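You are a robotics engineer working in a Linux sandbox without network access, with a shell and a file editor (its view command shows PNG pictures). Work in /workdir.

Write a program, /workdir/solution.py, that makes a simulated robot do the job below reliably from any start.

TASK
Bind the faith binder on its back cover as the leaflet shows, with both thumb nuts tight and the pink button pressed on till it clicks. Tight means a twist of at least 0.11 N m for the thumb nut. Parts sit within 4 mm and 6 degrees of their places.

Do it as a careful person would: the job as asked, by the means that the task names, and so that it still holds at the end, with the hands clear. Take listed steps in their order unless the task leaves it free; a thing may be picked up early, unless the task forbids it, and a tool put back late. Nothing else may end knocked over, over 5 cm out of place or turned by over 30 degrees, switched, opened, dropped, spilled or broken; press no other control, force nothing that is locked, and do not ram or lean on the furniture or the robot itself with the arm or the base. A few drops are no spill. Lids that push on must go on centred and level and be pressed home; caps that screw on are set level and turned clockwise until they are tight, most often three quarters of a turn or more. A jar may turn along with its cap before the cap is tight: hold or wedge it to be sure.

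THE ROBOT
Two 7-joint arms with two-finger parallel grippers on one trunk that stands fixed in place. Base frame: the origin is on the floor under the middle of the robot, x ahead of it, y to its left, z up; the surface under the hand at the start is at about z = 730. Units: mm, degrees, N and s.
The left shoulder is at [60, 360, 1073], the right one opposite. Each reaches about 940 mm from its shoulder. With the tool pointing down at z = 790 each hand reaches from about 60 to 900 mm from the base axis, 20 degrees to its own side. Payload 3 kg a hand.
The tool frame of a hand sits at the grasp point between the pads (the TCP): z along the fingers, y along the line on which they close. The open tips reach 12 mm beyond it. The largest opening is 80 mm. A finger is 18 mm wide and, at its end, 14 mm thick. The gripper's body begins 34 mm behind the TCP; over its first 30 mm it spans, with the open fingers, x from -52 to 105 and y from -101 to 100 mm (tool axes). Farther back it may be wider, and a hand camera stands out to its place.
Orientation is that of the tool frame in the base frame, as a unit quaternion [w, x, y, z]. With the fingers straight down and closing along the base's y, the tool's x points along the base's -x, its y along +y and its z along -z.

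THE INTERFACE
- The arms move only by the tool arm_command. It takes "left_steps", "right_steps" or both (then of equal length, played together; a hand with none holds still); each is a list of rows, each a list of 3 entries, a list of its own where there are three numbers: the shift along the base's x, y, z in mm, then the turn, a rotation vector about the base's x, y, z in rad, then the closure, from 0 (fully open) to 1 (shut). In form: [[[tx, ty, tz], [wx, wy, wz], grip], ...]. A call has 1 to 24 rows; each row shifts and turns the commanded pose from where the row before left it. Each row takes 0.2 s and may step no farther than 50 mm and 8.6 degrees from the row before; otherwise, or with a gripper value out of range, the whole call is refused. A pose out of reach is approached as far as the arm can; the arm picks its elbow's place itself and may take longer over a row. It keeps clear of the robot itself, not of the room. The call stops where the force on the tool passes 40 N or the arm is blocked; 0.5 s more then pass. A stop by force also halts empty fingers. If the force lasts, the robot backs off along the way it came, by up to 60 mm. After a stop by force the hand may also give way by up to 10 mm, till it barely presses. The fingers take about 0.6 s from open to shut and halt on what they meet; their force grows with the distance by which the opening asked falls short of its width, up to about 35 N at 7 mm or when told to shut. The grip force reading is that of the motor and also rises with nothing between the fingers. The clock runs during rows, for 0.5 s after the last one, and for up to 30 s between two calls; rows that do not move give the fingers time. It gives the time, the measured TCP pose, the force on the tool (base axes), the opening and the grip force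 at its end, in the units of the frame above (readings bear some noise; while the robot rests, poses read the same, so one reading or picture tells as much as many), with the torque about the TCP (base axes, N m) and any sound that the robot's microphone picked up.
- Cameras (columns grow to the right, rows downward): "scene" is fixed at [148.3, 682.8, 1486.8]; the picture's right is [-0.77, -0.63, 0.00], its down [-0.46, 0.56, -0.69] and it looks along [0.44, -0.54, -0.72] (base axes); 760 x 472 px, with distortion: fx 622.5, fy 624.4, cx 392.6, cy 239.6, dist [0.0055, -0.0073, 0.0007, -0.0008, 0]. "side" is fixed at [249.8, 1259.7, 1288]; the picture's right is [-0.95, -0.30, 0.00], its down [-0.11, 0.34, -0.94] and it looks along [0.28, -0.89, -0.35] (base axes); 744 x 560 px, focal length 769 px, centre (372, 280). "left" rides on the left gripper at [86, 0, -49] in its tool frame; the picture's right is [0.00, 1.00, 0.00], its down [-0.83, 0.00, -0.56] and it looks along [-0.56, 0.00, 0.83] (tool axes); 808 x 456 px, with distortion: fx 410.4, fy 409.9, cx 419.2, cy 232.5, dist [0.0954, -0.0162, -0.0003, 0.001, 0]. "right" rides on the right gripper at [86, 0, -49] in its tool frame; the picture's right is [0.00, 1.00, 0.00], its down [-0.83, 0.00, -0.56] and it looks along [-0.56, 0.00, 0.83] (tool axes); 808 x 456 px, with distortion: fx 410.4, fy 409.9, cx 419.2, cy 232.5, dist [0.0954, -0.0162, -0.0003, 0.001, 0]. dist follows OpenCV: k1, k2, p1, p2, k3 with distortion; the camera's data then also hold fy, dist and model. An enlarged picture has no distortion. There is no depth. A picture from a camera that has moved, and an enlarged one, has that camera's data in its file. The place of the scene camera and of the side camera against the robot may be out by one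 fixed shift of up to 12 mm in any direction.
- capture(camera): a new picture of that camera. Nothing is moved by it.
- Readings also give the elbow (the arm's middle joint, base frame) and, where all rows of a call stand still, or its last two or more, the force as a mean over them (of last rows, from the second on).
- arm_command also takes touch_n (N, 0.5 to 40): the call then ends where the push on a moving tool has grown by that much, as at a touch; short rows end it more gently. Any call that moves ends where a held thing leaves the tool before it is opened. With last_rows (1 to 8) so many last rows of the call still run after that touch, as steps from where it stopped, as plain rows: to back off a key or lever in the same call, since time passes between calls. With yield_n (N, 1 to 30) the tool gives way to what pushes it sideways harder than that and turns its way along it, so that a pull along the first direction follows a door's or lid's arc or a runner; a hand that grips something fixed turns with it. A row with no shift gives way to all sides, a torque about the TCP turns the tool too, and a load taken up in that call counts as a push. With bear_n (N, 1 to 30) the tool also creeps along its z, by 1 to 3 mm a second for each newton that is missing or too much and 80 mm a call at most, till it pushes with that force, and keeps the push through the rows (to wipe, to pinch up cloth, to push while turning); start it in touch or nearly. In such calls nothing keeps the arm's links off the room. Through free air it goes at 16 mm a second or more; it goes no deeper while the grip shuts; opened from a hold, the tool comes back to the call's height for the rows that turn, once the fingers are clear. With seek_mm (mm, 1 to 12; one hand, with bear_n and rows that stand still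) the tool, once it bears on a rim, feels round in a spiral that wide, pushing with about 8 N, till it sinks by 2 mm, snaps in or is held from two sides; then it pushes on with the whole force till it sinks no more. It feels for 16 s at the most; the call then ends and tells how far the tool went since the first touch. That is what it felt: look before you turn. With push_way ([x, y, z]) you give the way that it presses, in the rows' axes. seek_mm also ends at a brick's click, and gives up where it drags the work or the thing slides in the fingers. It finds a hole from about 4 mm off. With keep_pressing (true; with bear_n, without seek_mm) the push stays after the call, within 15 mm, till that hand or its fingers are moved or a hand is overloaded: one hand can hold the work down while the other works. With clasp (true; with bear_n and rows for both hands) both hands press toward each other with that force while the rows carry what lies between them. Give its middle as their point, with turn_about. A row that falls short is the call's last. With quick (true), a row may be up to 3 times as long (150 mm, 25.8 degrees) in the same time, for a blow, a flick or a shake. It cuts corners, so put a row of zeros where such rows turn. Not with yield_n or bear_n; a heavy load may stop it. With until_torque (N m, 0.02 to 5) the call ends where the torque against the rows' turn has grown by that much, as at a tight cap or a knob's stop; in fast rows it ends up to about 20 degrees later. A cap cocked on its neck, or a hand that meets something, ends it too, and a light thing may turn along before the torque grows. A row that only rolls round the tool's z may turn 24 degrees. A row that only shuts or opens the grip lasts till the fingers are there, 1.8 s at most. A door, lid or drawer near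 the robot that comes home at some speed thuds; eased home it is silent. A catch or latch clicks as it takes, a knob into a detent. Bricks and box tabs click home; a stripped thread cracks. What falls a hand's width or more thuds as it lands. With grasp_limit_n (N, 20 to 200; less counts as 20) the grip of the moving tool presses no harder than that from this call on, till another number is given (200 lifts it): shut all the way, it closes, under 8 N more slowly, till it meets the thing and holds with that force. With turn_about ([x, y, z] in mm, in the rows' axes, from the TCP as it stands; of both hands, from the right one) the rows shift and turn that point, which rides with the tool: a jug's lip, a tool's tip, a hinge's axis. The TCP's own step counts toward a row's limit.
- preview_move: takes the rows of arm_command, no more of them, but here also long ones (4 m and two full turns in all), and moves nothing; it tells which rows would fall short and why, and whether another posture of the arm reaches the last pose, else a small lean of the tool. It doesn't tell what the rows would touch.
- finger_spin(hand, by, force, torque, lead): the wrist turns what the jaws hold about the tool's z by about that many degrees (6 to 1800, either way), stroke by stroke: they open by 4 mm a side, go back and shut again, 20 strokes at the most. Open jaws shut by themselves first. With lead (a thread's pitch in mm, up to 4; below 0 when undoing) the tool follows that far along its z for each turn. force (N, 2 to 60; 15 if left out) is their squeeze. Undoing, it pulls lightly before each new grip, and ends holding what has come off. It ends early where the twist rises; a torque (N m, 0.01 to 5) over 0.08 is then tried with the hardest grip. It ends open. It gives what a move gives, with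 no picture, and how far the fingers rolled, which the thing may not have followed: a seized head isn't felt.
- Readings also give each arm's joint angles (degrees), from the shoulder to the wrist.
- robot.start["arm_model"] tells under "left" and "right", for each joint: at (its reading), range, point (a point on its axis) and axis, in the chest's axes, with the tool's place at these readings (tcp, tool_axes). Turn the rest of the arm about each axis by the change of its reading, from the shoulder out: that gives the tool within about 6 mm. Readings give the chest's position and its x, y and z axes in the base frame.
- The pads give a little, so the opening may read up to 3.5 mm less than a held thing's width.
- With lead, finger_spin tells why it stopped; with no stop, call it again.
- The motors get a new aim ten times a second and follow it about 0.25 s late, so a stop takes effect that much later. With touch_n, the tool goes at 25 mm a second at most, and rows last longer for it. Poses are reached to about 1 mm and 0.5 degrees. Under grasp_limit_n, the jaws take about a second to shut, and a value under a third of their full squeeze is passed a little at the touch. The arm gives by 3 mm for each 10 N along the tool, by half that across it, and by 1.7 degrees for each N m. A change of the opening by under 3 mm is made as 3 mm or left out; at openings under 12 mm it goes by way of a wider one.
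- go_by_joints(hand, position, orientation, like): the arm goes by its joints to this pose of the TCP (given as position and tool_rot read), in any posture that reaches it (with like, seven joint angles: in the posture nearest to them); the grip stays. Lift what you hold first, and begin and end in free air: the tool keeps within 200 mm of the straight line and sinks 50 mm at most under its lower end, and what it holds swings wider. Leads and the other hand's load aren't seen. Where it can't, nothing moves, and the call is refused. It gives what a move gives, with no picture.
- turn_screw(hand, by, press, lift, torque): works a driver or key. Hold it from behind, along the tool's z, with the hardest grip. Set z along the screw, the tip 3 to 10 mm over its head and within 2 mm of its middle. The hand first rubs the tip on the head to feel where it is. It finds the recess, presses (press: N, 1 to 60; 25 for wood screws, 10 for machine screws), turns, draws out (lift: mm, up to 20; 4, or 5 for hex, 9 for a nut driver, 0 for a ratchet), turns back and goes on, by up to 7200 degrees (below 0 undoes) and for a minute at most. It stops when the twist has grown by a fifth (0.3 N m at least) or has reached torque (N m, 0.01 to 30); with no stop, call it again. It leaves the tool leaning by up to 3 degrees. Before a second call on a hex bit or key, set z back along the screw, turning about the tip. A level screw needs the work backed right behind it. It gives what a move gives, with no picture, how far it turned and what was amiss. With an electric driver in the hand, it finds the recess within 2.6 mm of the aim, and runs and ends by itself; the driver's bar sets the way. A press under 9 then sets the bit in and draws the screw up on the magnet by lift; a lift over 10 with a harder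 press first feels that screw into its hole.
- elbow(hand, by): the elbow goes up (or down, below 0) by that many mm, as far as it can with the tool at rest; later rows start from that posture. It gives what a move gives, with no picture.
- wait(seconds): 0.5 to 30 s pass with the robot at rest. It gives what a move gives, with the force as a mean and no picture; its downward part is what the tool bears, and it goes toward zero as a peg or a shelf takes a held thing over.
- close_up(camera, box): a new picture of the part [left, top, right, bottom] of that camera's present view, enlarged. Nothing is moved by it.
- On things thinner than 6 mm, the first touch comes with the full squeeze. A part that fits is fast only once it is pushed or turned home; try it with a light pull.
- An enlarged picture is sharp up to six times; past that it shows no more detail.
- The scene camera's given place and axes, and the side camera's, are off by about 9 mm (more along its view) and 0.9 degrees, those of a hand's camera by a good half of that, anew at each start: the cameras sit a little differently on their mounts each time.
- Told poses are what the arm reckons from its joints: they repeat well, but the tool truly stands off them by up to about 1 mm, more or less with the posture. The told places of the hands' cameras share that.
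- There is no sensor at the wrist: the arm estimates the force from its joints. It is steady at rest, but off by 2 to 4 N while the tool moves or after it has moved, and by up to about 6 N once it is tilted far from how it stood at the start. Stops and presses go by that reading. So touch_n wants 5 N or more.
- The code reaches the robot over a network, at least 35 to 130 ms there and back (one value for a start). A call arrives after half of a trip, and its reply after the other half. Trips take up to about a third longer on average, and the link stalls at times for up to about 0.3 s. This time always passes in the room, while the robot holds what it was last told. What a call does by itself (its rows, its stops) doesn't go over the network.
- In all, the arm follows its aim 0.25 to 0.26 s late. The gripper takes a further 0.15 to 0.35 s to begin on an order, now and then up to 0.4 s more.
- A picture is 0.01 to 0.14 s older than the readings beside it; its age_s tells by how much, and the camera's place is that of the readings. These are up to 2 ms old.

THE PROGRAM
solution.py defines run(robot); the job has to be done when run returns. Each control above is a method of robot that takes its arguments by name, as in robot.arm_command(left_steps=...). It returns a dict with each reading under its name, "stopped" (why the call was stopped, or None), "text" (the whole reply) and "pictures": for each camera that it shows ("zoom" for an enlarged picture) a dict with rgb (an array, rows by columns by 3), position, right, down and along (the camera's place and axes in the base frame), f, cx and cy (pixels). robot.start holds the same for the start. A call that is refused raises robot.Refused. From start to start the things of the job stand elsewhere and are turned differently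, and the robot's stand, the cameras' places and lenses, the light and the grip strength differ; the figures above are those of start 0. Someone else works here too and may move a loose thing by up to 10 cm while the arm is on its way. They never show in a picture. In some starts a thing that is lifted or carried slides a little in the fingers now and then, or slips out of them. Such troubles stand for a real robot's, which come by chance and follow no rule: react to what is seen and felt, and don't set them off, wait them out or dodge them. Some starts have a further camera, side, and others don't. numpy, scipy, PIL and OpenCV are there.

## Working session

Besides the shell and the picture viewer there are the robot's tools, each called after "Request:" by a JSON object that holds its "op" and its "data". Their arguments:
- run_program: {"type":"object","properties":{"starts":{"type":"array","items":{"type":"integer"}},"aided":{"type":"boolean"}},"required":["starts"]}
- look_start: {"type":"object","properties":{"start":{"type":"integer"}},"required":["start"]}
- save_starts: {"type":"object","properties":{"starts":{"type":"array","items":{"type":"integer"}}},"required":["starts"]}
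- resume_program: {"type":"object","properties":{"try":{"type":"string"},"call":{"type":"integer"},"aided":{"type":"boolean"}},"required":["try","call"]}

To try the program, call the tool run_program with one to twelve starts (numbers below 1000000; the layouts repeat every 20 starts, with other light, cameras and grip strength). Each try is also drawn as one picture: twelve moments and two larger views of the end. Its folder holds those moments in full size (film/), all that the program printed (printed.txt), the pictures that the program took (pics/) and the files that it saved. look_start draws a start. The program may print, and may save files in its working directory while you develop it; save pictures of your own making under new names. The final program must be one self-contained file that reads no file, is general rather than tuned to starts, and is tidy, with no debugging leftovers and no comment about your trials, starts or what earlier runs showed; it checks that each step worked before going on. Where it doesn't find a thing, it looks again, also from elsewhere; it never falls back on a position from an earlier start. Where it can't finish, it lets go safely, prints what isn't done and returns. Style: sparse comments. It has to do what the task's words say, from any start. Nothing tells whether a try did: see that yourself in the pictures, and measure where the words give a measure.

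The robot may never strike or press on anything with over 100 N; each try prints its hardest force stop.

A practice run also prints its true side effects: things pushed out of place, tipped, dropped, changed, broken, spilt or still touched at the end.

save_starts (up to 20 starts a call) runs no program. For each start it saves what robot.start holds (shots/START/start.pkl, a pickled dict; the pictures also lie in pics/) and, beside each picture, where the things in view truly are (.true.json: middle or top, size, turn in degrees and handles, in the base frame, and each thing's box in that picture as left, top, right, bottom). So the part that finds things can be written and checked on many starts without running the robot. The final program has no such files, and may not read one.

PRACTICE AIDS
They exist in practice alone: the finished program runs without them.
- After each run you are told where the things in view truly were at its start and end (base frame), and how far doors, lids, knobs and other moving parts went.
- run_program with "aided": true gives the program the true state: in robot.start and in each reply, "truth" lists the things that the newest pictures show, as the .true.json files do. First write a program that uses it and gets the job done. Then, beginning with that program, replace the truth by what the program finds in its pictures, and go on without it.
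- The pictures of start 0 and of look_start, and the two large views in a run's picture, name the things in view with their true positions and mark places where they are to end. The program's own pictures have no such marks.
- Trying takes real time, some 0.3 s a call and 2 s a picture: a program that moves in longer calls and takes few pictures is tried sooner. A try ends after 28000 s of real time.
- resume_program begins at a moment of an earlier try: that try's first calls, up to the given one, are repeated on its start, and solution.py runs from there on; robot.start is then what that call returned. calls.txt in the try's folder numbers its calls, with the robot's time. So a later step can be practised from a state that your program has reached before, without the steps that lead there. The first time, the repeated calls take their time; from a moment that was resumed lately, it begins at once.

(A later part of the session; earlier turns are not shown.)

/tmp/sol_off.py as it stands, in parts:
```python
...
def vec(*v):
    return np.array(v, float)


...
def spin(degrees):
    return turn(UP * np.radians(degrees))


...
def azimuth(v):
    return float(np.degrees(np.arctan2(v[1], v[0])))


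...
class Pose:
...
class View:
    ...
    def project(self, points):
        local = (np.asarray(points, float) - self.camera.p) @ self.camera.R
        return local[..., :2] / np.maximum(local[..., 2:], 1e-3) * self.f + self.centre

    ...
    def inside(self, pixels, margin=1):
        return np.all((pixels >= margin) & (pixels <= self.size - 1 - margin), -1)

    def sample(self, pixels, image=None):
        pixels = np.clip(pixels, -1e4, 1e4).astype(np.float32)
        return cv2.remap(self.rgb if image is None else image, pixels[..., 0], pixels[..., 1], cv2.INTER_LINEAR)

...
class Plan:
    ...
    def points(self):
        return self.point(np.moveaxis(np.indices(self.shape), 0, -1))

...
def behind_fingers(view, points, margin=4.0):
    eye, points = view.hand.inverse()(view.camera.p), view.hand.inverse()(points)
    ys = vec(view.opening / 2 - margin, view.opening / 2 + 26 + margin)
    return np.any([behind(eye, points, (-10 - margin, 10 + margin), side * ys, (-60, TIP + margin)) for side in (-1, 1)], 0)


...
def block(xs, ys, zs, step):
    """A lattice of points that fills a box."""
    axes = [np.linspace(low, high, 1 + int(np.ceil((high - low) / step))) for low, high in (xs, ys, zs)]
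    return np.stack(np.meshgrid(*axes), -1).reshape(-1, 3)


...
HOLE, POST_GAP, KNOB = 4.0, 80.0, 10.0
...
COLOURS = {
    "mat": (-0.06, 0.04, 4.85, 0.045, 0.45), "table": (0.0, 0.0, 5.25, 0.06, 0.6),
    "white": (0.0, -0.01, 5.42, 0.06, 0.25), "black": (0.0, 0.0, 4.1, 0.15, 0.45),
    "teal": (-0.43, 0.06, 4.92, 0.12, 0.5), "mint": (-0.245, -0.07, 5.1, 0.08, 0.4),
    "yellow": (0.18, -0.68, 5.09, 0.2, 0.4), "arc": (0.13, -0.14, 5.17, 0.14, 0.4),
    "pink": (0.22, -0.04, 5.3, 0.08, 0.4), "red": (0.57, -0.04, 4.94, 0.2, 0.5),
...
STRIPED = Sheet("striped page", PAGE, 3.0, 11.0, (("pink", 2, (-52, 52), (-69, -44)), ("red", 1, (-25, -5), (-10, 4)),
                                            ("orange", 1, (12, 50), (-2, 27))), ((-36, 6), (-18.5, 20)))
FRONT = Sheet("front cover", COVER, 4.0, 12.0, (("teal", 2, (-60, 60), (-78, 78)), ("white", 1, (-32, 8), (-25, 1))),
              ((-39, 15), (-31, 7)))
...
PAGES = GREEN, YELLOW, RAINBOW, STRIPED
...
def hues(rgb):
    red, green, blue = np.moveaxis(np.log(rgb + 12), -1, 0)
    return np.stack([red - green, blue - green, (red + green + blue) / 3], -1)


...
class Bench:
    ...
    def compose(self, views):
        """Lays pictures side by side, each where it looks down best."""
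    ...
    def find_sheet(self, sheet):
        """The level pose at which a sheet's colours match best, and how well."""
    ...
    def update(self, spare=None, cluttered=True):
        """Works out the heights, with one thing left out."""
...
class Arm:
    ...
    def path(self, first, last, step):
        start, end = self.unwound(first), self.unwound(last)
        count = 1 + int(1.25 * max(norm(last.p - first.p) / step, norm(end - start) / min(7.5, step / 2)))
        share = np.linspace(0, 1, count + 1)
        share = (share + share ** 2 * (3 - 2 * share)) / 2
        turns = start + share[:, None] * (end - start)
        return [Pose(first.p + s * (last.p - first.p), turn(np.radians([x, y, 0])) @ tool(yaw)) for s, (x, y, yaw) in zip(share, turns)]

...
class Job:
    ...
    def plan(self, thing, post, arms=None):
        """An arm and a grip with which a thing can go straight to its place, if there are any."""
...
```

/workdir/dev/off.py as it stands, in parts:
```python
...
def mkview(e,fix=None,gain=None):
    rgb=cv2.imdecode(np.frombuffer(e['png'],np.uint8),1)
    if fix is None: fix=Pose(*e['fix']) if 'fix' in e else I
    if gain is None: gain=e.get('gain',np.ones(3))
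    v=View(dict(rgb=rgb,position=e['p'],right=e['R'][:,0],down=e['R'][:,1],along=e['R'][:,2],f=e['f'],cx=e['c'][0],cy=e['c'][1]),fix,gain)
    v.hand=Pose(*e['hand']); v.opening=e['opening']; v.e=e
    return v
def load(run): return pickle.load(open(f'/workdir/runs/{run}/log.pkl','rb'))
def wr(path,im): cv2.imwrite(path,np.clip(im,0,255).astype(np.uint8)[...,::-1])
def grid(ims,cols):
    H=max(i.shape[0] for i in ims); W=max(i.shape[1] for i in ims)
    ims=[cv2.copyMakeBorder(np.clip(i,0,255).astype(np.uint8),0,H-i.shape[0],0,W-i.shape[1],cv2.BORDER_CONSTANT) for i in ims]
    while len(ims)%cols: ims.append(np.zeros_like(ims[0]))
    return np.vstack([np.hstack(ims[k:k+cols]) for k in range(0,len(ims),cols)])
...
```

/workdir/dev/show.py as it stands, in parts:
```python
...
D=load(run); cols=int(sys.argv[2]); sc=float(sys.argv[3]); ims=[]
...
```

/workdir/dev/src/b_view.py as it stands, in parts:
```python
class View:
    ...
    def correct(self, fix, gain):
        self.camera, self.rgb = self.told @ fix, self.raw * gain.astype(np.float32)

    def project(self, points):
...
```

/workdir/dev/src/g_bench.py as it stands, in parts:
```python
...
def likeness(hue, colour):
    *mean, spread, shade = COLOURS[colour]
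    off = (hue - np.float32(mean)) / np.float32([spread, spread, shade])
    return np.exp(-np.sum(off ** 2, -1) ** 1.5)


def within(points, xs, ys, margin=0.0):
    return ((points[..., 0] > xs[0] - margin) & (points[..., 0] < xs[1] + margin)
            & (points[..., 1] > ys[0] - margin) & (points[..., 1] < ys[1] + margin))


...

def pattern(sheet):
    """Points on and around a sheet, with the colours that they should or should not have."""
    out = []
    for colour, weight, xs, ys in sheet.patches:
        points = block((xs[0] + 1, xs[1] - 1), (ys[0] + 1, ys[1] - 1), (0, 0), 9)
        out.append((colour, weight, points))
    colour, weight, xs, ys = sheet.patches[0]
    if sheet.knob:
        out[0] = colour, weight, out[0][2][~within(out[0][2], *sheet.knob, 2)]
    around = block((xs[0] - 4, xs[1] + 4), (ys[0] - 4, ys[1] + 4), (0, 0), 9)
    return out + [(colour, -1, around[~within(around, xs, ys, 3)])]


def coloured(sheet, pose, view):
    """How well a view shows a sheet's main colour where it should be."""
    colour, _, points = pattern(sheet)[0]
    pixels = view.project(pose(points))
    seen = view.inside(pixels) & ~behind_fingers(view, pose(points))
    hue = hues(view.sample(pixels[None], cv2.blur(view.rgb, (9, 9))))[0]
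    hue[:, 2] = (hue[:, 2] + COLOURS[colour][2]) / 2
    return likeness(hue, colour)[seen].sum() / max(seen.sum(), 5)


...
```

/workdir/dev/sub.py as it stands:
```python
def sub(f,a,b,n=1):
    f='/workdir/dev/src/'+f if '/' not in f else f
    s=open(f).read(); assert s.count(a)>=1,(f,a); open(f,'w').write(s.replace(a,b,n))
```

```bash
cd /workdir; cat dev/off.py dev/show.py dev/sub.py; cat dev/src/e_fit.py
```

```text
# offline helpers
import glob,pickle,sys,types,numpy as np,cv2
src=''.join(open(f).read() for f in sorted(glob.glob('/workdir/dev/src/*.py')))
open('/tmp/sol_off.py','w').write(src); sys.path.insert(0,'/tmp')
from sol_off import *
import sol_off as S
I=Pose(np.zeros(3),np.eye(3))
def mkview(e,fix=None,gain=None):
    rgb=cv2.imdecode(np.frombuffer(e['png'],np.uint8),1)
    if fix is None: fix=Pose(*e['fix']) if 'fix' in e else I
    if gain is None: gain=e.get('gain',np.ones(3))
    v=View(dict(rgb=rgb,position=e['p'],right=e['R'][:,0],down=e['R'][:,1],along=e['R'][:,2],f=e['f'],cx=e['c'][0],cy=e['c'][1]),fix,gain)
    v.hand=Pose(*e['hand']); v.opening=e['opening']; v.e=e
    return v
def load(run): return pickle.load(open(f'/workdir/runs/{run}/log.pkl','rb'))
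def wr(path,im): cv2.imwrite(path,np.clip(im,0,255).astype(np.uint8)[...,::-1])
def grid(ims,cols):
    H=max(i.shape[0] for i in ims); W=max(i.shape[1] for i in ims)
    ims=[cv2.copyMakeBorder(np.clip(i,0,255).astype(np.uint8),0,H-i.shape[0],0,W-i.shape[1],cv2.BORDER_CONSTANT) for i in ims]
    while len(ims)%cols: ims.append(np.zeros_like(ims[0]))
    return np.vstack([np.hstack(ims[k:k+cols]) for k in range(0,len(ims),cols)])
import os
RUNS=['006_start12']+['007_start%d'%k for k in (1,6,9,13,18,19)]
def calibrated(run):
    D=load(run); f=f'/workdir/runs/{run}/fix.pkl'
    if os.path.exists(f): fx=pickle.load(open(f,'rb'))
    else:
        fx={}
        for arm,s in (('left',1),('right',-1)):
            E=[e for e in D['log'] if e['arm']==arm][:6]
            x=calibrate([mkview(e) for e in E],vec(660,s*170,0)); fx[arm]=(x.p,x.R)
        pickle.dump(fx,open(f,'wb'))
    gn={e['arm']:white_balance(mkview(e)) for e in D['log'] if e['tag']=='near'}
    for e in D['log']: e['fix']=fx[e['arm']]; e['gain']=gn[e['arm']]
    return D
def overlay(v,model,pose,im=None,col=(255,0,0),r=1):
    im=np.clip(v.rgb,0,255).astype(np.uint8).copy() if im is None else im
    pts,_=model.outline(pose.inverse()(v.camera.p)); pts=pose(pts)
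    hid=behind_fingers(v,pts,.3)
    for q,h in zip(v.project(pts),hid):
        if np.all(np.abs(q)<3000): cv2.circle(im,(int(round(q[0]*8)),int(round(q[1]*8))),int(r*8),(0,0,255) if h else col,-1,cv2.LINE_AA,3)
    return im
MODELS={'green':'GREEN','yellow':'YELLOW','rainbow':'RAINBOW','striped':'STRIPED','front':'FRONT','wooden':'SPACER','thumb':'NUT','pink':'BUTTON'}
def model_of(t): return getattr(S,MODELS[t['name'].split()[0]])
# show.py run cols scale idx... : pictures with the logged fits -> /tmp/a.png
import sys; sys.path.insert(0,'/workdir/dev')
from off import *
run=glob.glob(f'/workdir/runs/{sys.argv[1]}*')[0].split('/')[-1]
D=load(run); cols=int(sys.argv[2]); sc=float(sys.argv[3]); ims=[]
for a in sys.argv[4:]:
    i=int(a); v=mkview(D['log'][i]); im=np.clip(v.rgb,0,255).astype(np.uint8).copy(); txt=f'p{i}'
    for f in D['fits']:
        if i in f['views']: overlay(v,getattr(S,f['model']),Pose(*f['pose']),im,r=1/min(sc,1)); txt+=f" {f['model']} {f['score']:.2f}"
    im=cv2.resize(im,None,fx=sc,fy=sc,interpolation=cv2.INTER_AREA)
    cv2.putText(im,txt,(4,14),0,.5,(0,0,0),3); cv2.putText(im,txt,(4,14),0,.5,(255,255,0),1); ims.append(im)
wr('/tmp/a.png',grid(ims,cols))
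def sub(f,a,b,n=1):
    f='/workdir/dev/src/'+f if '/' not in f else f
    s=open(f).read(); assert s.count(a)>=1,(f,a); open(f,'w').write(s.replace(a,b,n))


def ring(radius, z, count, middle=(0, 0)):
    a = np.linspace(0, 2 * np.pi, count, endpoint=False)
    out = np.column_stack([np.cos(a), np.sin(a), 0 * a])
    return out * radius + [*middle, z], np.cross(UP, out)


def line(a, b, count):
    a, b = np.array(a, float), np.array(b, float)
    return np.linspace(a, b, count), np.tile(unit(b - a), (count, 1))


def joined(pieces):
    return [np.concatenate(column) for column in zip(*pieces)]


def toward(eye, points, z):
    """Where the lines from some points to an eye pass a height."""
    return points + (eye - points) * (z - points[:, 2:]) / (eye[2] - points[:, 2:])


def flanks(eye, radius, low, high, count):
    if norm(eye[:2]) < 0.2 * norm(eye):
        return []
    half = np.degrees(np.arccos(radius / norm(eye[:2])))
    feet = [spin(azimuth(eye) + side * half)[:, 0] * radius for side in (-1, 1)]
    return [line(foot + UP * low, foot + UP * high, count) for foot in feet]


def cylinder(eye, radius, low, high):
    """The edges of a cylinder along z that an eye sees."""
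    pieces = flanks(eye, radius, low + 0.5, high - 0.5, int(high - low))
    for z, open_to_eye in ((low, eye[2] < low), (high, eye[2] > high)):
        points, tangents = ring(radius, z, 48)
        keep = open_to_eye | (points[:, :2] @ eye[:2] > radius ** 2)
        pieces.append((points[keep], tangents[keep]))
    return joined(pieces)


@dataclass(frozen=True)
class Drum:
    """A round part. Its frame lies in its middle, with z along its axis."""
    name: str
    colour: str
    radius: float
    height: float
    rings: tuple
    collar: tuple = (0, 0)
    either_way: bool = False
    bevel: float = 0.0

    @property
    def width(self):
        return 2 * self.radius

    def outline(self, eye):
        high = self.height / 2
        shoulder = self.collar[1] - high
        points, tangents = cylinder(eye, self.radius, shoulder, high - self.bevel)
        rounded = (self.bevel > 0) & (eye[2] > high) & (points[:, 2] == high - self.bevel) & (points[:, :2] @ eye[:2] > self.radius ** 2)
        pieces = [(points[~rounded], tangents[~rounded])]
        if self.collar[1]:
            points, tangents = cylinder(eye, self.collar[0], -high, shoulder)
            keep = (eye[2] < shoulder) | (np.linalg.norm(toward(eye, points, shoulder)[:, :2], axis=1) > self.radius)
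            pieces.append((points[keep], tangents[keep]))
        if abs(eye[2]) > 0.2 * norm(eye):
            pieces.append(ring(self.rings[int(eye[2] < 0)], np.sign(eye[2]) * high, 32))
        return joined(pieces)

    def hull(self):
        high = self.height / 2
        rims = (self.radius, high), (self.radius, self.collar[1] - high), (self.collar[0] or self.radius, -high)
        return np.vstack([ring(radius, z, 24)[0] for radius, z in rims])

    def tilt(self, R):
        return lean(R[:, 2]) if self.either_way or R[2, 2] > 0 else 180 - lean(R[:, 2])

    def attitudes(self):
        tilts = (30, 55, 90) if self.either_way else (30, 55, 90, 130)
        leaning = [spin(yaw) @ tip(tilt) for tilt in tilts for yaw in range(0, 360, 20)]
        return [np.eye(3), tip(180)][:2 - self.either_way] + leaning

    def footprint(self):
        return np.vstack([ring(radius, 0, 12)[0] for radius in (8, 26)])


@dataclass(frozen=True)
class Pin:
    """The chamfered end of a post or stud. Its frame lies in the middle of its top."""
    radius: float
    chamfer: float
    length: float

    def outline(self, eye):
        rim, tangents = ring(self.radius, -self.chamfer, 40)
        top = ring(self.radius - self.chamfer, 0, 40)[0]
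        facing = unit(rim * [1, 1, 0]) @ unit(eye)
        slope = facing + unit(eye)[2]
        side, end = (facing < 0) & (slope > 0), slope <= 0
        return joined([(rim[side], tangents[side]), (top[end], tangents[end])]
                      + flanks(eye, self.radius, -self.length, -self.chamfer, 12))


@dataclass(frozen=True)
class Sheet:
    """A page or cover. Its frame lies in the middle of its top face, with x toward the holes.

    patches are (colour, weight, x range, y range), the first one its main colour; knob is the box of its ornament.
    """
    name: str
    half: tuple
    thickness: float
    margin: float = 12.0
    patches: tuple = ()
    knob: tuple = ()

    @property
    def width(self):
        return np.ptp(self.knob[1])

    @property
    def holes(self):
        return np.array([[self.half[0] - self.margin, side * POST_GAP / 2, 0] for side in (-1, 1)])

    def outline(self, eye):
        x, y = self.half
        corners = [vec(x, y, 0), vec(-x, y, 0), vec(-x, -y, 0), vec(x, -y, 0)]
        pieces = []
        for a, b in zip(corners, np.roll(corners, 1, 0)):
            inset, count = 6 * unit(b - a), max(32, int(norm(b - a) / 4))
            pieces.append(line(a + inset, b - inset, count))
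            if unit(eye - a) @ unit(a + b) > 0.15:
                pieces.append(line(a + inset - UP * self.thickness, b - inset - UP * self.thickness, count // 2))
        for middle in self.holes if self.knob else ():
            points, tangents = ring(HOLE, -self.thickness, 24, middle[:2])
            keep = np.linalg.norm(toward(eye, points, 0) - middle, axis=1) < HOLE - 0.6
            pieces += [ring(HOLE, 0, 32, middle[:2]), (points[keep], tangents[keep])]
        return joined(pieces)

    def hull(self):
        x, y = self.half
        return block((-x, x), (-y, y), (-self.thickness, -self.thickness), 12)

    footprint = hull

    def tilt(self, R):
        return lean(R[:, 2])


def block(xs, ys, zs, step):
    """A lattice of points that fills a box."""
    axes = [np.linspace(low, high, 1 + int(np.ceil((high - low) / step))) for low, high in (xs, ys, zs)]
    return np.stack(np.meshgrid(*axes), -1).reshape(-1, 3)


def edges(view, points, tangents, reach):
    """Looks across a model's edges, that many mm each way, for the edges in the picture."""
    pixels = view.project(points)
    along = unit(view.project(points + 0.1 * tangents) - pixels + 1e-9)
    across = along[:, ::-1] * [-1, 1]
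    scale = view.scale(points.mean(0))
    span = max(reach * scale, 3.0)
    stride = max(0.5, span / 14)
    offsets = np.arange(-np.ceil(span / stride) - 5, np.ceil(span / stride) + 6) * stride
    profile = sum(view.sample(pixels[:, None] + offsets[:, None] * across[:, None] + k * stride * along[:, None])
                  for k in (-3, -1.5, 0, 1.5, 3))
    profile = np.log(profile / 5 + 25)
    profile += 1.5 * (profile - profile.mean(-1, keepdims=True))
    width = max(1.3, 1.0 / stride)
    slope = np.linalg.norm(ndimage.gaussian_filter1d(profile, width, axis=1, order=1), axis=-1) * width * 2.5
    best = 5 + np.argmax((np.minimum(slope, 0.5 + 0.2 * slope) * np.exp(-(offsets / span) ** 2))[:, 5:-5], 1)
    rows = np.arange(len(points))
    for _ in range(2):
        best = np.clip(best + np.sign(slope[rows, best + 1] - slope[rows, best - 1]).astype(int)
                       * (slope[rows, best] < np.maximum(slope[rows, best + 1], slope[rows, best - 1])), 2, len(offsets) - 3)
    before, peak, after = (slope[rows, best + k] for k in (-1, 0, 1))
    shift = offsets[best] + stride * np.clip((after - before) / np.maximum(2 * (2 * peak - before - after), 1e-6), -1, 1)
    seen = view.inside(pixels, min(span, 8)) & view.inside(pixels + shift[:, None] * across, 3)
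    seen &= ~behind_fingers(view, points, 0.3)
    return across, shift / scale, np.clip((peak - 0.04) / 0.12, 0, 1) * seen, seen


def fit(model, pose, views, reaches=(3, 2, 1.2, 0.7, 0.4), give=(30, 30, 30, 30, 30, 30)):
    """Moves a model's pose till its edges lie on those in the views.

    give tells how far it may depart from the first guess, in mm and degrees.
    Returns the pose and the share of its edges that was found.
    """
    stiffness = 1 / (np.array(give, float) * np.r_[1, 1, 1, np.radians([1, 1, 1])])
    total = np.zeros(6)
    for reach in np.repeat(reaches, 2):
        slopes, misses, weights, found = [], [], [], []
        for view in views:
            points, tangents = model.outline(pose.inverse()(view.camera.p))
            points, tangents = pose(points), tangents @ pose.R.T
            across, miss, strength, seen = edges(view, points, tangents, reach)
            scale = view.scale(points.mean(0))
            pull = np.column_stack([np.sum((view.project(points + 0.01 * e) - view.project(points)) * across, 1)
                                    for e in np.eye(3)]) / 0.01 / scale
            tolerance = max(reach / 3, 0.6 / scale)
            slopes.append(np.hstack([pull, np.cross(points - pose.p, pull)]))
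            misses.append(miss)
            weights.append(np.column_stack([strength, np.full(len(miss), tolerance)]))
            found.append((strength * np.exp(-(miss / max(0.25, 1.2 / scale)) ** 2))[seen])
        slopes, misses, (strength, tolerance) = np.vstack(slopes), np.concatenate(misses), np.vstack(weights).T
        step = np.zeros(6)
        for _ in range(4):
            weight = strength / (1 + ((misses - slopes @ step) / tolerance) ** 2) ** 2 / (2 * tolerance) ** 2
            step = np.linalg.solve(slopes.T * weight @ slopes + np.diag(stiffness ** 2),
                                   slopes.T * weight @ misses - stiffness ** 2 * total)
        pose, total = pose.nudged(step), total + step
    found = np.concatenate(found)
    return pose, float(found.sum() / max(len(found), 20))


def search(model, guesses, views, radius, **options):
    """Fits a model near the best of some guesses, each of which may be that many mm off."""
    view = views[0]
    grain = 2.5 if isinstance(model, Drum) else 1.0
    zoom = min(1.0, grain / view.scale(guesses[0].p))
    hue = hues(cv2.resize(view.rgb, None, fx=zoom, fy=zoom, interpolation=cv2.INTER_AREA))
    image = cv2.GaussianBlur(hue * np.float32([1.5, 1.5, 1]), (0, 0), 0.8)
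    gx, gy = (cv2.Sobel(image, -1, *order) / 8 for order in ((1, 0), (0, 1)))
    maps = np.array([np.linalg.norm(gx * np.cos(a) + gy * np.sin(a), axis=-1) for a in np.arange(8) * np.pi / 8])
    maps = np.tanh((maps - np.roll(maps, 4, 0)).clip(0) / 0.04)
    pad = int(radius * grain) + 1
    maps = np.pad(maps, ((0, 0), (pad, pad), (pad, pad)))
    paint = np.pad(likeness(hue, model.colour), pad) if isinstance(model, Drum) else None

    def tally(layers, pixels):
        cells = np.rint((pixels + 0.5) * zoom - 0.5).astype(int)
        return sum(layer[y:y + 2 * pad + 1, x:x + 2 * pad + 1] for layer, (x, y) in zip(layers, cells)) / len(cells)

    ranked = []
    for guess in guesses:
        points, tangents = model.outline(guess.inverse()(view.camera.p))
        pixels = view.project(guess(points))
        keep = view.inside(pixels, 1 + 1 / zoom) & ~behind_fingers(view, guess(points), 0.3)
        if keep.sum() < 12:
            continue
        along = view.project(guess(points + 0.1 * tangents)) - pixels
        bins = np.rint(np.arctan2(along[:, 0], -along[:, 1]) * 8 / np.pi).astype(int) % 8
        score = tally([maps[k] for k in bins[keep]], pixels[keep])
        if paint is not None:
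            middle = view.project(guess.p)
            score += 0.4 * tally([paint] * keep.sum(), np.clip(0.8 * pixels[keep] + 0.2 * middle, 0, view.size - 1 - 1 / zoom))
        row, column = np.unravel_index(np.argmax(score), score.shape)
        place = view.on_plane(view.project(guess.p) + vec(column - pad, row - pad) / zoom, guess.p[2])
        ranked.append((score.max(), Pose(place, guess.R)))
    ranked.sort(key=lambda item: -item[0])
    fits = [fit(model, pose, views, **options) for _, pose in ranked[:6]]
    return max(fits, key=lambda item: item[1], default=(guesses[0], 0.0))


def marks(view, sheet, pose, margin):
    """Marks of a sheet's print, as places in its frame and their descriptors."""
    plan = Plan(-vec(*sheet.half) - margin, vec(*sheet.half) + margin, 0.22, 0.0)
    points = plan.points()
    image, valid = plan.draw(view, pose(points))
    eye = pose.inverse()(view.camera.p)
    valid &= ~behind(eye, points, *(np.array(sheet.knob) + [-2, 2]), (-1, KNOB + 1))
    grey = np.log(image.mean(-1) + 20)
    grey = np.clip(128 + 200 * (grey - cv2.GaussianBlur(grey, (0, 0), 12)), 0, 255).astype(np.uint8)
    mask = ndimage.binary_erosion(valid, iterations=6).astype(np.uint8)
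    found, codes = cv2.SIFT_create(2500, contrastThreshold=0.012, edgeThreshold=20).detectAndCompute(grey, mask)
    return plan.point(np.reshape([mark.pt[::-1] for mark in found], (-1, 2))), codes


def follow(sheet, known, view, guess):
    """A sheet's pose, from marks of its print whose places are known. Returns it and how many marks agree."""
    places, codes = marks(view, sheet, guess, 8)
    matches = cv2.BFMatcher(crossCheck=True).match(known[1], codes) if len(places) else []
    pairs = [(known[0][m.queryIdx], places[m.trainIdx]) for m in matches]
    pairs = np.array([pair for pair in pairs if norm(pair[0] - pair[1]) < 25])
    if len(pairs) < 12:
        return guess, 0
    agree = cv2.findHomography(pairs[:, 0, :2], pairs[:, 1, :2], cv2.RANSAC, 0.3, maxIters=5000)[1].ravel() > 0
    points, pixels = pairs[agree, 0], view.project(guess(pairs[agree, 1]))

    def misses(x):
        return np.r_[(view.project(guess.nudged(x)(points)) - pixels).ravel(), x * [0.02, 0.02, 0.02, 1, 1, 1]]

    x = optimize.least_squares(misses, np.zeros(6), x_scale=[1, 1, 1, 0.02, 0.02, 0.02], loss="soft_l1").x
    return guess.nudged(x), int(np.sum(np.linalg.norm(misses(x)[:-6].reshape(-1, 2), axis=1) < 1.5))


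def seek_sheet(sheet, guess, view, radius, yaws):
    """Fits a sheet that lies about flat, at first with its stitching and other thin dark lines wiped out."""
    plain = copy(view)
    plain.rgb = cv2.morphologyEx(view.rgb, cv2.MORPH_CLOSE, disc(max(2.0, 1.4 * view.scale(guess.p))))
    guesses = [Pose(guess.p + UP * z, spin(yaw) @ guess.R) for yaw in yaws for z in (0, -4, -8, 4)]
    pose = search(sheet, guesses, [plain], radius, reaches=(5, 3, 2, 1))[0]
    return fit(sheet, pose, [view], (0.8, 0.5, 0.3))
```

```bash
cd /workdir; for r in 023_start40 023_start52; do echo == $r; grep -E "SETBACK|ferry|stud|button|pressed|heard" runs/$r/notes.txt | cut -c1-200; tail -12 runs/$r/joints.txt; done
```

```text
== 023_start40
[43|p20] ferry left [150.  -0.   0.] [484.  78. 745.] [120.  -0.   0.]
[59|p23] ferry right [-161.  -12.   -0.] [ 776. -264.  757.] [180. -12.   0.]
[118|p36] ferry left [176. -12.   0.] [427.  53. 749.] [150.  45.   0.]
[311|p84] ferry right [-165.   -0.    0.] [505.  36. 745.] [180.  -0.   0.]
[460|p120] inspect button [ 620.8 -210.1  743.2] 1 0.91
[464|p121] hover right button [ 0.5 -0.1  0.2] 0.8 [-165.   -0.    0.]
[474|p124] stud [ 0.1  0.9 -0.4] 0.87
[480|p125] button 0.0 [-0.4  0.2  3.3]
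[481|p125]    < arm_command {'heard': 'snap'}
[481|p125] pressed True [-7.1 -7.1 27.8] [647.2  20.  810.6]
[485|p126] seated button [ 1.1 -0.1  0.6] 1.8 0.82
[485|p126] DONE the button
478 arm_c r 646 20 824 | -180 0 0 | q 48 46 -18 89 18 48 23 | e 268 -167 1235 | w 22.7
479 arm_c r 646 20 821 | -180 0 0 | q 48 46 -18 89 18 47 23 | e 268 -166 1234 | w 22.7
480 arm_c r 647 20 814 | -180 0 0 | q 48 47 -18 89 18 47 23 | e 270 -165 1230 | w 22.7
481 arm_c r 647 20 811 | -180 0 0 | q 48 48 -18 89 18 46 23 | e 272 -165 1228 | w 22.7
482 arm_c r 647 20 812 | -180 0 0 | q 48 47 -18 89 18 46 23 | e 271 -166 1229 | w 32.7
483 arm_c r 644 20 826 | -180 0 0 | q 48 46 -18 90 17 48 23 | e 267 -168 1238 | w 32.7
484 arm_c r 645 19 840 | -180 0 0 | q 48 44 -18 91 17 48 24 | e 264 -171 1245 | w 32.7
486 arm_c l 539 411 1020 | 180 0 0 | q 2 -8 -8 135 -1 52 -5 | e 99 370 1397 | w 40.0
487 arm_c r 645 19 840 | -180 0 0 | q 48 44 -18 91 17 48 24 | e 264 -171 1245 | w 40.7
488 arm_c r 646 19 880 | -180 0 0 | q 48 40 -19 91 15 52 24 | e 255 -180 1263 | w 40.7
489 arm_c l 539 411 1020 | 180 0 0 | q 2 -8 -8 135 -1 52 -5 | e 99 370 1397 | w 40.0
490 arm_c r 540 -350 1020 | -180 0 0 | q 39 -10 -37 136 -8 52 7 | e 100 -391 1396 | w 40.7
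== 023_start52
[44|p20] ferry left [180.  -0.   0.] [463. -48. 745.] [150.  -0.   0.]
[281|p79] ferry right [179.  -0.   0.] [423.  -6. 749.] [180.  45.   0.]
[343|p94] ferry left [105.  -1.  -4.] [409. 192. 748.] [180.  -0.   0.]
[409|p108] ferry left [88. -0.  0.] [460. -30. 752.] [45. 45.  0.]
[462|p120] inspect button [ 551.5 -237.9  743.5] 1 0.92
[465|p121] hover right button [-0.1 -0.1  0. ] 0.82 [180.  -0.   0.]
[475|p124] stud [-0.7  1.1  0.4] 0.82
[481|p125] button 0.0 [ 1.2 -1.4  2.2]
[482|p125]    < arm_command {'heard': 'snap'}
[482|p125] pressed True [-5.9 -7.7 27. ] [595.4 -30.1 809. ]
[486|p126] seated button [0.8 0.1 0.9] 1.9 0.83
[486|p126] DONE the button
479 arm_c r 594 -29 824 | -180 1 0 | q 36 34 -5 109 4 38 28 | e 262 -220 1288 | w 22.8
480 arm_c r 594 -30 821 | -180 1 0 | q 36 35 -5 109 4 38 28 | e 263 -219 1287 | w 22.8
481 arm_c r 594 -30 813 | -180 1 0 | q 36 36 -5 109 5 37 28 | e 266 -217 1283 | w 22.8
482 arm_c r 595 -30 809 | -180 0 0 | q 36 36 -4 109 5 36 28 | e 268 -217 1280 | w 23.1
483 arm_c r 595 -30 810 | -180 0 0 | q 36 36 -4 109 5 36 28 | e 267 -218 1282 | w 32.9
484 arm_c r 592 -30 827 | 180 1 0 | q 36 34 -5 109 4 38 29 | e 260 -221 1290 | w 32.9
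485 arm_c r 595 -29 840 | 180 0 0 | q 37 32 -5 110 4 38 29 | e 255 -224 1297 | w 32.9
487 arm_c l 540 361 1020 | 180 0 0 | q 6 -8 -6 136 -1 52 0 | e 98 365 1397 | w 40.9
488 arm_c r 595 -29 840 | 180 0 0 | q 37 32 -5 110 4 38 29 | e 255 -224 1297 | w 40.9
489 arm_c r 594 -29 880 | 180 0 0 | q 37 28 -5 110 3 42 30 | e 241 -234 1314 | w 40.9
490 arm_c l 540 361 1020 | 180 0 0 | q 6 -8 -6 136 -1 52 0 | e 98 365 1397 | w 40.9
491 arm_c r 540 -399 1020 | 180 0 0 | q 16 -8 -20 136 -4 52 -2 | e 98 -379 1397 | w 40.9
```

```bash
cd /workdir; cat > dev/st.py <<'EOF'
# offline: load a state pickle
import sys; sys.path.insert(0,'/workdir/dev')
from off import *
import gzip, pickle as _pk
S.note=lambda *a: print(*a)
np.set_printoptions(suppress=True, precision=2, linewidth=200)
class Dummy:
    class Refused(Exception): pass
def state(run,k):
    class U(_pk.Unpickler):
        def persistent_load(s,i): return Dummy() if i=='robot' else getattr(S,i)
        def find_class(s,m,n):
            if hasattr(S,n) and m not in ('numpy','builtins','functools') and not m.startswith('numpy'): return getattr(S,n)
            return super().find_class(m,n)
    job,n=U(gzip.open(f'/workdir/runs/{run}/state{k}.pkl')).load()
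    job.bench.points=job.bench.plan.points(); job.bench.update()
    return job
def hue_image(h):
    g=h[...,2]-(h[...,0]+h[...,1])/3
    return np.clip(np.exp(np.stack([g+h[...,0],g,g+h[...,1]],-1))-12,0,255)
EOF
cat > /tmp/t.py <<'EOF'
import sys; sys.path.insert(0,'/workdir/dev')
from st import *
run='023_start46'; D=load(run)
job=state(run,10); b=job.bench
print([(t.model.name,t.pose.p) for t in b.loose])
ims=[]
for rng in (range(88,100),range(100,104),range(104,114)):
    b.compose([mkview(D['log'][i]) for i in rng])
    pose,score=b.find_sheet(STRIPED); print(rng,pose.p if pose else None,pose and azimuth(pose.R[:,0]),score)
    ims.append(hue_image(b.hue)[200:560,200:760][::-1,::-1])
job=state(run,0); b=job.bench
print([(t.model.name,t.pose.p,round(azimuth(t.pose.R[:,0]))) for t in b.loose if isinstance(t.model,Sheet)])
b.compose([mkview(D['log'][i],fix=[a for a in job.arms if a.name==D['log'][i]['arm']][0].fix,gain=[a for a in job.arms if a.name==D['log'][i]['arm']][0].gain) for i in range(12)])
for s in (*PAGES,FRONT):
    pose,score=b.find_sheet(s); print(s.name,pose.p if pose else None,pose and azimuth(pose.R[:,0]),score)
ims.append(hue_image(b.hue)[200:560,200:760][::-1,::-1])
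wr('/tmp/a.png',grid(ims,2))
EOF
python3 /tmp/t.py
```

```text
[('front cover', array([665.3 , 403.07, 742.  ])), ('spacer', array([ 584.5, -324. ,  735. ])), ('thumb nut', array([685. , 253.5, 744. ])), ('spacer', array([ 467.5, -180. ,  735. ])), ('thumb nut', array([836.5, -99. , 744. ]))]
range(88, 100) None None 0.0
range(100, 104) [797.5 -89.5 741. ] 180.0 0.74176943
range(104, 114) [801.14 -77.26 741.  ] 160.5 0.40600407
[('green page', array([ 829.56, -235.72,  741.  ]), 108), ('yellow page', array([830.47, 244.89, 741.  ]), 88), ('rainbow page', array([913.55, 412.03, 741.  ]), 62), ('front cover', array([666.8 , 403.07, 742.  ]), 174)]
green page [ 832.   -235.81  741.  ] 89.99999999999999 0.7163673
yellow page [832.   246.39 741.  ] 89.99999999999999 0.76384
rainbow page [913.55 413.53 741.  ] 61.50000000000001 0.6421086
striped page [611.37 -33.98 741.  ] -7.500000000000006 0.11091884
front cover [665.18 403.2  742.  ] 180.0 0.6579868
```

View /tmp/a.png

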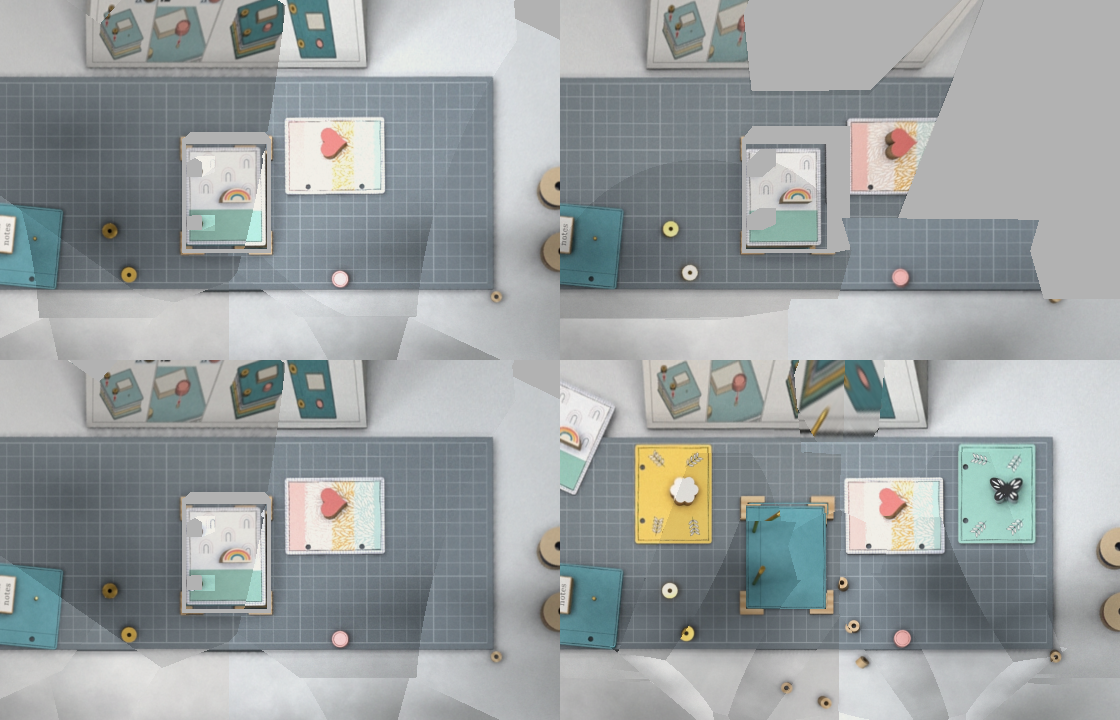

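```bash
cd /workdir; cat > /tmp/t.py <<'EOF'
import sys; sys.path.insert(0,'/workdir/dev')
from st import *
run='023_start46'; D=load(run)
pose=Pose(vec(794,-83,741),spin(180))
for i in list(range(0,12))+list(range(88,118)):
    v=mkview(D['log'][i]); out=[]
    for c,w,xs,ys in STRIPED.patches+(('mat',0,(-50,50),(-90,-80)),):
        px=v.project(pose(block(xs,ys,(0,0),4)))
        if v.inside(px).mean()<.9: out.append(None); continue
        raw=np.median(v.sample(px[None],v.raw)[0],0); out.append((raw.astype(int).tolist(), np.round(hues(raw*v.gain if hasattr(v,'gain') else raw*D['log'][i]['gain']),2).tolist()))
    if out[0]: print(i,D['log'][i]['arm'],np.round(D['log'][i]['gain'],2),out)
EOF
python3 /tmp/t.py; python3 dev/show.py 023_start46 2 0.7 6 7 94 114
```

```text
0 left [1. 1. 1.] [([242, 205, 200], [0.16, -0.02, 5.42]), ([213, 124, 118], [0.5, -0.04, 5.07]), ([235, 216, 178], [0.08, -0.18, 5.4]), ([124, 136, 143], [-0.08, 0.05, 4.98])]
3 left [1. 1. 1.] [([211, 185, 180], [0.12, -0.03, 5.32]), ([174, 113, 106], [0.4, -0.06, 4.94]), None, ([108, 119, 126], [-0.09, 0.05, 4.86])]
4 left [1. 1. 1.] [([244, 209, 204], [0.15, -0.02, 5.44]), ([133, 111, 87], [0.17, -0.22, 4.8]), ([241, 222, 191], [0.08, -0.14, 5.43]), ([127, 138, 145], [-0.08, 0.05, 5.0])]
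6 right [1. 1. 1.] [([253, 246, 246], [0.03, 0.0, 5.56]), ([254, 154, 154], [0.47, 0.0, 5.27]), ([253, 252, 221], [0.0, -0.12, 5.54]), ([148, 161, 174], [-0.08, 0.07, 5.15])]
9 right [1. 1. 1.] [([254, 238, 238], [0.06, 0.0, 5.54]), ([249, 146, 146], [0.5, 0.0, 5.23]), ([252, 242, 210], [0.04, -0.13, 5.51]), ([138, 151, 164], [-0.09, 0.08, 5.09])]
10 right [1. 1. 1.] [([252, 229, 229], [0.09, 0.0, 5.52]), ([151, 116, 85], [0.24, -0.27, 4.84]), ([252, 243, 212], [0.03, -0.13, 5.51]), ([139, 152, 155], [-0.08, 0.02, 5.08])]
11 right [1. 1. 1.] [([253, 230, 231], [0.09, 0.0, 5.52]), ([245, 140, 139], [0.53, -0.01, 5.2]), ([250, 234, 197], [0.06, -0.16, 5.47]), None]
88 left [1.   0.97 0.95] [([228, 190, 185], [0.2, -0.04, 5.33]), ([201, 113, 108], [0.56, -0.05, 4.97]), None, ([160, 167, 170], [-0.02, -0.0, 5.16])]
90 left [1.   0.97 0.95] [([220, 186, 182], [0.18, -0.04, 5.31]), ([82, 70, 67], [0.16, -0.05, 4.42]), ([210, 190, 157], [0.12, -0.2, 5.26]), ([113, 123, 131], [-0.05, 0.04, 4.88])]
94 right [0.95 0.94 0.91] [([254, 251, 252], [0.02, -0.02, 5.51]), ([254, 156, 156], [0.47, -0.03, 5.21]), ([253, 251, 216], [0.02, -0.17, 5.46]), ([131, 142, 156], [-0.06, 0.06, 4.98])]
96 right [0.95 0.94 0.91] [([254, 238, 238], [0.07, -0.03, 5.48]), ([251, 148, 147], [0.5, -0.03, 5.18]), ([250, 243, 210], [0.04, -0.17, 5.44]), None]
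99 right [0.95 0.94 0.91] [([254, 237, 238], [0.08, -0.02, 5.48]), ([250, 147, 147], [0.51, -0.03, 5.17]), ([251, 243, 207], [0.04, -0.18, 5.44]), ([123, 133, 146], [-0.06, 0.06, 4.92])]
101 left [1.   0.97 0.95] [([209, 174, 169], [0.2, -0.05, 5.25]), ([185, 103, 98], [0.56, -0.06, 4.89]), None, ([148, 153, 157], [-0.01, 0.01, 5.08])]
103 left [1.   0.97 0.95] [([229, 191, 186], [0.2, -0.04, 5.34]), ([203, 115, 111], [0.55, -0.05, 4.99]), None, ([158, 163, 168], [-0.0, 0.01, 5.14])]
105 left [1.   0.97 0.95] [([223, 189, 184], [0.18, -0.04, 5.32]), ([117, 91, 72], [0.25, -0.22, 4.62]), ([212, 193, 159], [0.11, -0.2, 5.27]), ([115, 125, 134], [-0.05, 0.04, 4.9])]
109 right [0.95 0.94 0.91] [([253, 223, 223], [0.13, -0.03, 5.44]), ([234, 137, 137], [0.51, -0.03, 5.11]), ([248, 230, 195], [0.08, -0.18, 5.4]), ([116, 125, 137], [-0.06, 0.06, 4.86])]
111 right [0.95 0.94 0.91] [([254, 225, 225], [0.12, -0.03, 5.44]), ([237, 139, 137], [0.51, -0.04, 5.12]), ([249, 233, 199], [0.07, -0.18, 5.41]), None]
114 right [0.95 0.94 0.91] [([251, 205, 205], [0.2, -0.03, 5.38]), ([220, 124, 122], [0.54, -0.04, 5.02]), ([215, 196, 168], [0.1, -0.17, 5.26]), ([106, 115, 125], [-0.06, 0.05, 4.78])]
115 right [0.95 0.94 0.91] [([223, 188, 187], [0.17, -0.03, 5.29]), ([144, 77, 75], [0.57, -0.04, 4.61]), ([184, 169, 150], [0.09, -0.14, 5.13]), ([98, 107, 117], [-0.07, 0.06, 4.72])]
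116 right [0.95 0.94 0.91] [([185, 175, 176], [0.06, -0.02, 5.19]), ([141, 150, 165], [-0.05, 0.06, 5.04]), ([189, 191, 193], [-0.0, -0.02, 5.25]), ([99, 109, 118], [-0.08, 0.04, 4.73])]
117 right [0.95 0.94 0.91] [([181, 186, 189], [-0.02, -0.01, 5.22]), ([157, 173, 186], [-0.08, 0.04, 5.15]), ([243, 240, 237], [0.02, -0.04, 5.47]), ([90, 99, 108], [-0.07, 0.05, 4.65])]
```

View /tmp/a.png

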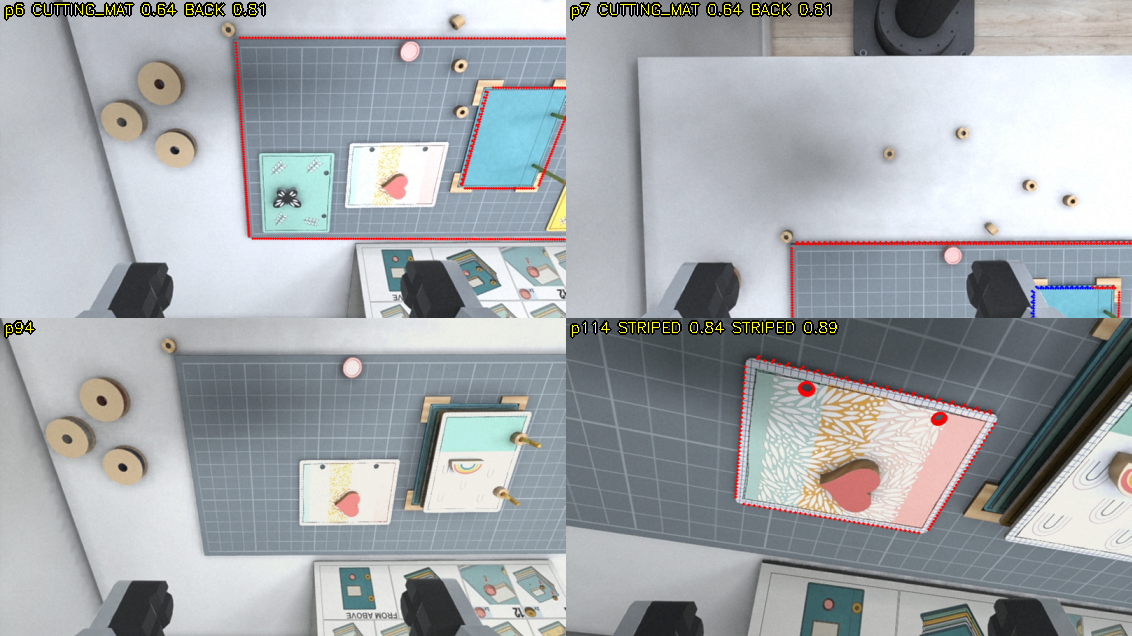

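```bash
cd /workdir; cp -r dev/src dev/bak/src3; cat > /tmp/e.py <<'EOF'
import sys; sys.path.insert(0,'/workdir/dev')
from sub import sub
sub('b_view.py','''        self.camera, self.rgb = self.told @ fix, self.raw * gain.astype(np.float32)
''','''        self.camera, self.gain, self.rgb = self.told @ fix, gain, self.raw * gain.astype(np.float32)
''')
sub('g_bench.py','''def pattern(sheet):
    """Points on and around a sheet, with the colours that they should or should not have."""
    out = []
    for colour, weight, xs, ys in sheet.patches:
        points = block((xs[0] + 1, xs[1] - 1), (ys[0] + 1, ys[1] - 1), (0, 0), 9)
        out.append((colour, weight, points))
''','''def pattern(sheet):
    """Points on and around a sheet, with the colours that they should or should not have."""
    out = []
    for colour, weight, xs, ys in sheet.patches:
        z = KNOB if sheet.knob and within(np.array([xs, ys]).T, *sheet.knob).all() else 0
        out.append((colour, weight, block((xs[0] + 1, xs[1] - 1), (ys[0] + 1, ys[1] - 1), (z, z), 9 if z == 0 else 4)))
''')
sub('g_bench.py','''def coloured(sheet, pose, view):
    """How well a view shows a sheet's main colour where it should be."""
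    colour, _, points = pattern(sheet)[0]
    pixels = view.project(pose(points))
    seen = view.inside(pixels) & ~behind_fingers(view, pose(points))
    hue = hues(view.sample(pixels[None], cv2.blur(view.rgb, (9, 9))))[0]
    hue[:, 2] = (hue[:, 2] + COLOURS[colour][2]) / 2
    return likeness(hue, colour)[seen].sum() / max(seen.sum(), 5)
''','''def identify(pose, view):
    """Which sheet lies at a pose, going by its colours."""
    image = cv2.blur(view.rgb, (9, 9))

    def match(colour, points):
        pixels = view.project(pose(points))
        seen = view.inside(pixels) & ~behind_fingers(view, pose(points))
        hue = hues(view.sample(pixels[None], image))[0]
        hue[:, 2] = (hue[:, 2] + COLOURS[colour][2]) / 2
        return (likeness(hue, colour)[seen].sum() + 0.3) / (seen.sum() + 1)

    return {sheet: np.mean([match(colour, points) for colour, _, points in pattern(sheet)[:2]]) for sheet in (*PAGES, FRONT)}
''')
EOF
python3 /tmp/e.py
cat > /tmp/t.py <<'EOF'
import sys; sys.path.insert(0,'/workdir/dev')
from st import *
import glob
for f in sorted(glob.glob('/workdir/runs/0[12][0-9]_*/log.pkl')):
    run=f.split('/')[-2]
    if int(run[:3]) not in (11,18,23): continue
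    D=load(run); last={}
    for F in D['fits']:
        if F['model'] in ('GREEN','YELLOW','RAINBOW','STRIPED','FRONT'): last[F['views'][0]]=F
    out=[]
    for i,F in last.items():
        if F['score']<.45: continue
        r=identify(Pose(*F['pose']),mkview(D['log'][i])); m=getattr(S,F['model'])
        o=max((k for k in r if k is not m),key=r.get)
        out.append(f"{F['model'][0]}{i}:{r[m]:.2f}/{o.name[0]}{r[o]:.2f}")
    print(run,*out)
EOF
python3 /tmp/t.py
```

```text
011_start9 G20:0.86/r0.45 G21:0.90/r0.44 G22:0.84/r0.43 G23:0.84/r0.43 G24:0.89/r0.42 Y35:0.82/f0.21 Y36:0.85/f0.20 Y37:0.55/g0.28 Y38:0.60/g0.26 Y39:0.80/f0.20 R50:0.41/f0.32 R51:0.47/f0.22 R52:0.50/g0.28 R53:0.48/g0.32 R54:0.43/f0.18 S65:0.90/f0.04 S66:0.93/f0.02 S67:0.89/g0.02 S68:0.90/y0.02 S69:0.94/f0.02 F80:0.93/y0.33 F81:0.81/y0.24 F82:0.75/g0.25 F83:0.78/g0.22 F84:0.72/y0.18
018_start20 G23:0.85/r0.43 G24:0.87/r0.41 G29:0.01/f0.39 Y45:0.84/f0.21 Y46:0.88/f0.22 Y60:0.85/f0.22 Y61:0.86/f0.21 Y70:0.84/f0.24 Y71:0.88/f0.23 Y88:0.84/f0.21 Y89:0.88/f0.23 Y98:0.82/f0.21 Y99:0.87/f0.23 Y102:0.75/f0.20 Y116:0.86/f0.18 Y117:0.85/f0.22 Y126:0.84/f0.22 Y127:0.85/f0.22 Y144:0.84/f0.21 Y145:0.89/f0.23
018_start26 G18:0.87/r0.43 G19:0.89/r0.42 G22:0.86/r0.40 Y35:0.83/f0.21 Y36:0.78/f0.18 Y39:0.79/f0.20
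018_start32 G29:0.87/r0.45 G30:0.88/r0.44 G31:0.88/r0.44 G32:0.88/r0.44 G35:0.88/r0.41 Y48:0.84/f0.21 Y49:0.86/f0.21 Y52:0.85/f0.21 R65:0.42/f0.26 R66:0.49/f0.19 R69:0.47/f0.22 S98:0.87/f0.05 S99:0.93/f0.02 S102:0.92/f0.03
018_start39 G20:0.85/r0.43 G21:0.87/r0.42 G24:0.88/r0.42 Y37:0.82/f0.21 Y38:0.76/f0.17 Y41:0.79/f0.19 R54:0.38/f0.29 R55:0.45/f0.17 R58:0.42/g0.17 S74:0.83/f0.06 S75:0.91/f0.03 S78:0.82/f0.03 F91:0.82/y0.30 F97:0.07/s0.42 F98:0.77/y0.28 F99:0.85/y0.30 F102:0.61/g0.21
023_start40 G23:0.85/r0.43 G24:0.76/r0.41 G25:0.85/r0.44 G26:0.87/r0.43 G29:0.87/r0.40 Y45:0.82/f0.21 Y46:0.66/g0.17 Y49:0.66/f0.14 R62:0.38/g0.18 R63:0.50/f0.19 R66:0.46/f0.19 S79:0.87/f0.04 S80:0.92/f0.04 S83:0.81/f0.04 F99:0.86/y0.33 F100:0.84/y0.29 F103:0.61/g0.24
023_start46 G23:0.89/r0.44 G24:0.90/r0.42 G27:0.88/r0.41 Y40:0.82/f0.21 Y41:0.78/f0.17 Y44:0.80/f0.20 R66:0.41/f0.33 R67:0.48/f0.23 R68:0.39/f0.18 R69:0.46/g0.19 R72:0.44/g0.18 S114:0.80/f0.09 S115:0.84/f0.06 S116:0.84/f0.02 S117:0.90/f0.06 S120:0.69/f0.06 F139:0.86/y0.31 F140:0.70/g0.18 F143:0.65/g0.19
023_start52 G23:0.82/r0.44 G24:0.88/r0.41 G27:0.88/r0.40 Y40:0.78/f0.19 Y41:0.71/g0.15 Y44:0.77/f0.18 R57:0.41/g0.19 R58:0.45/g0.18 R61:0.40/g0.19 S74:0.86/f0.04 S75:0.92/f0.02 S78:0.90/f0.03 F94:0.84/y0.31 F95:0.78/y0.26 F96:0.83/y0.31 F97:0.70/y0.22 F100:0.59/g0.24
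```

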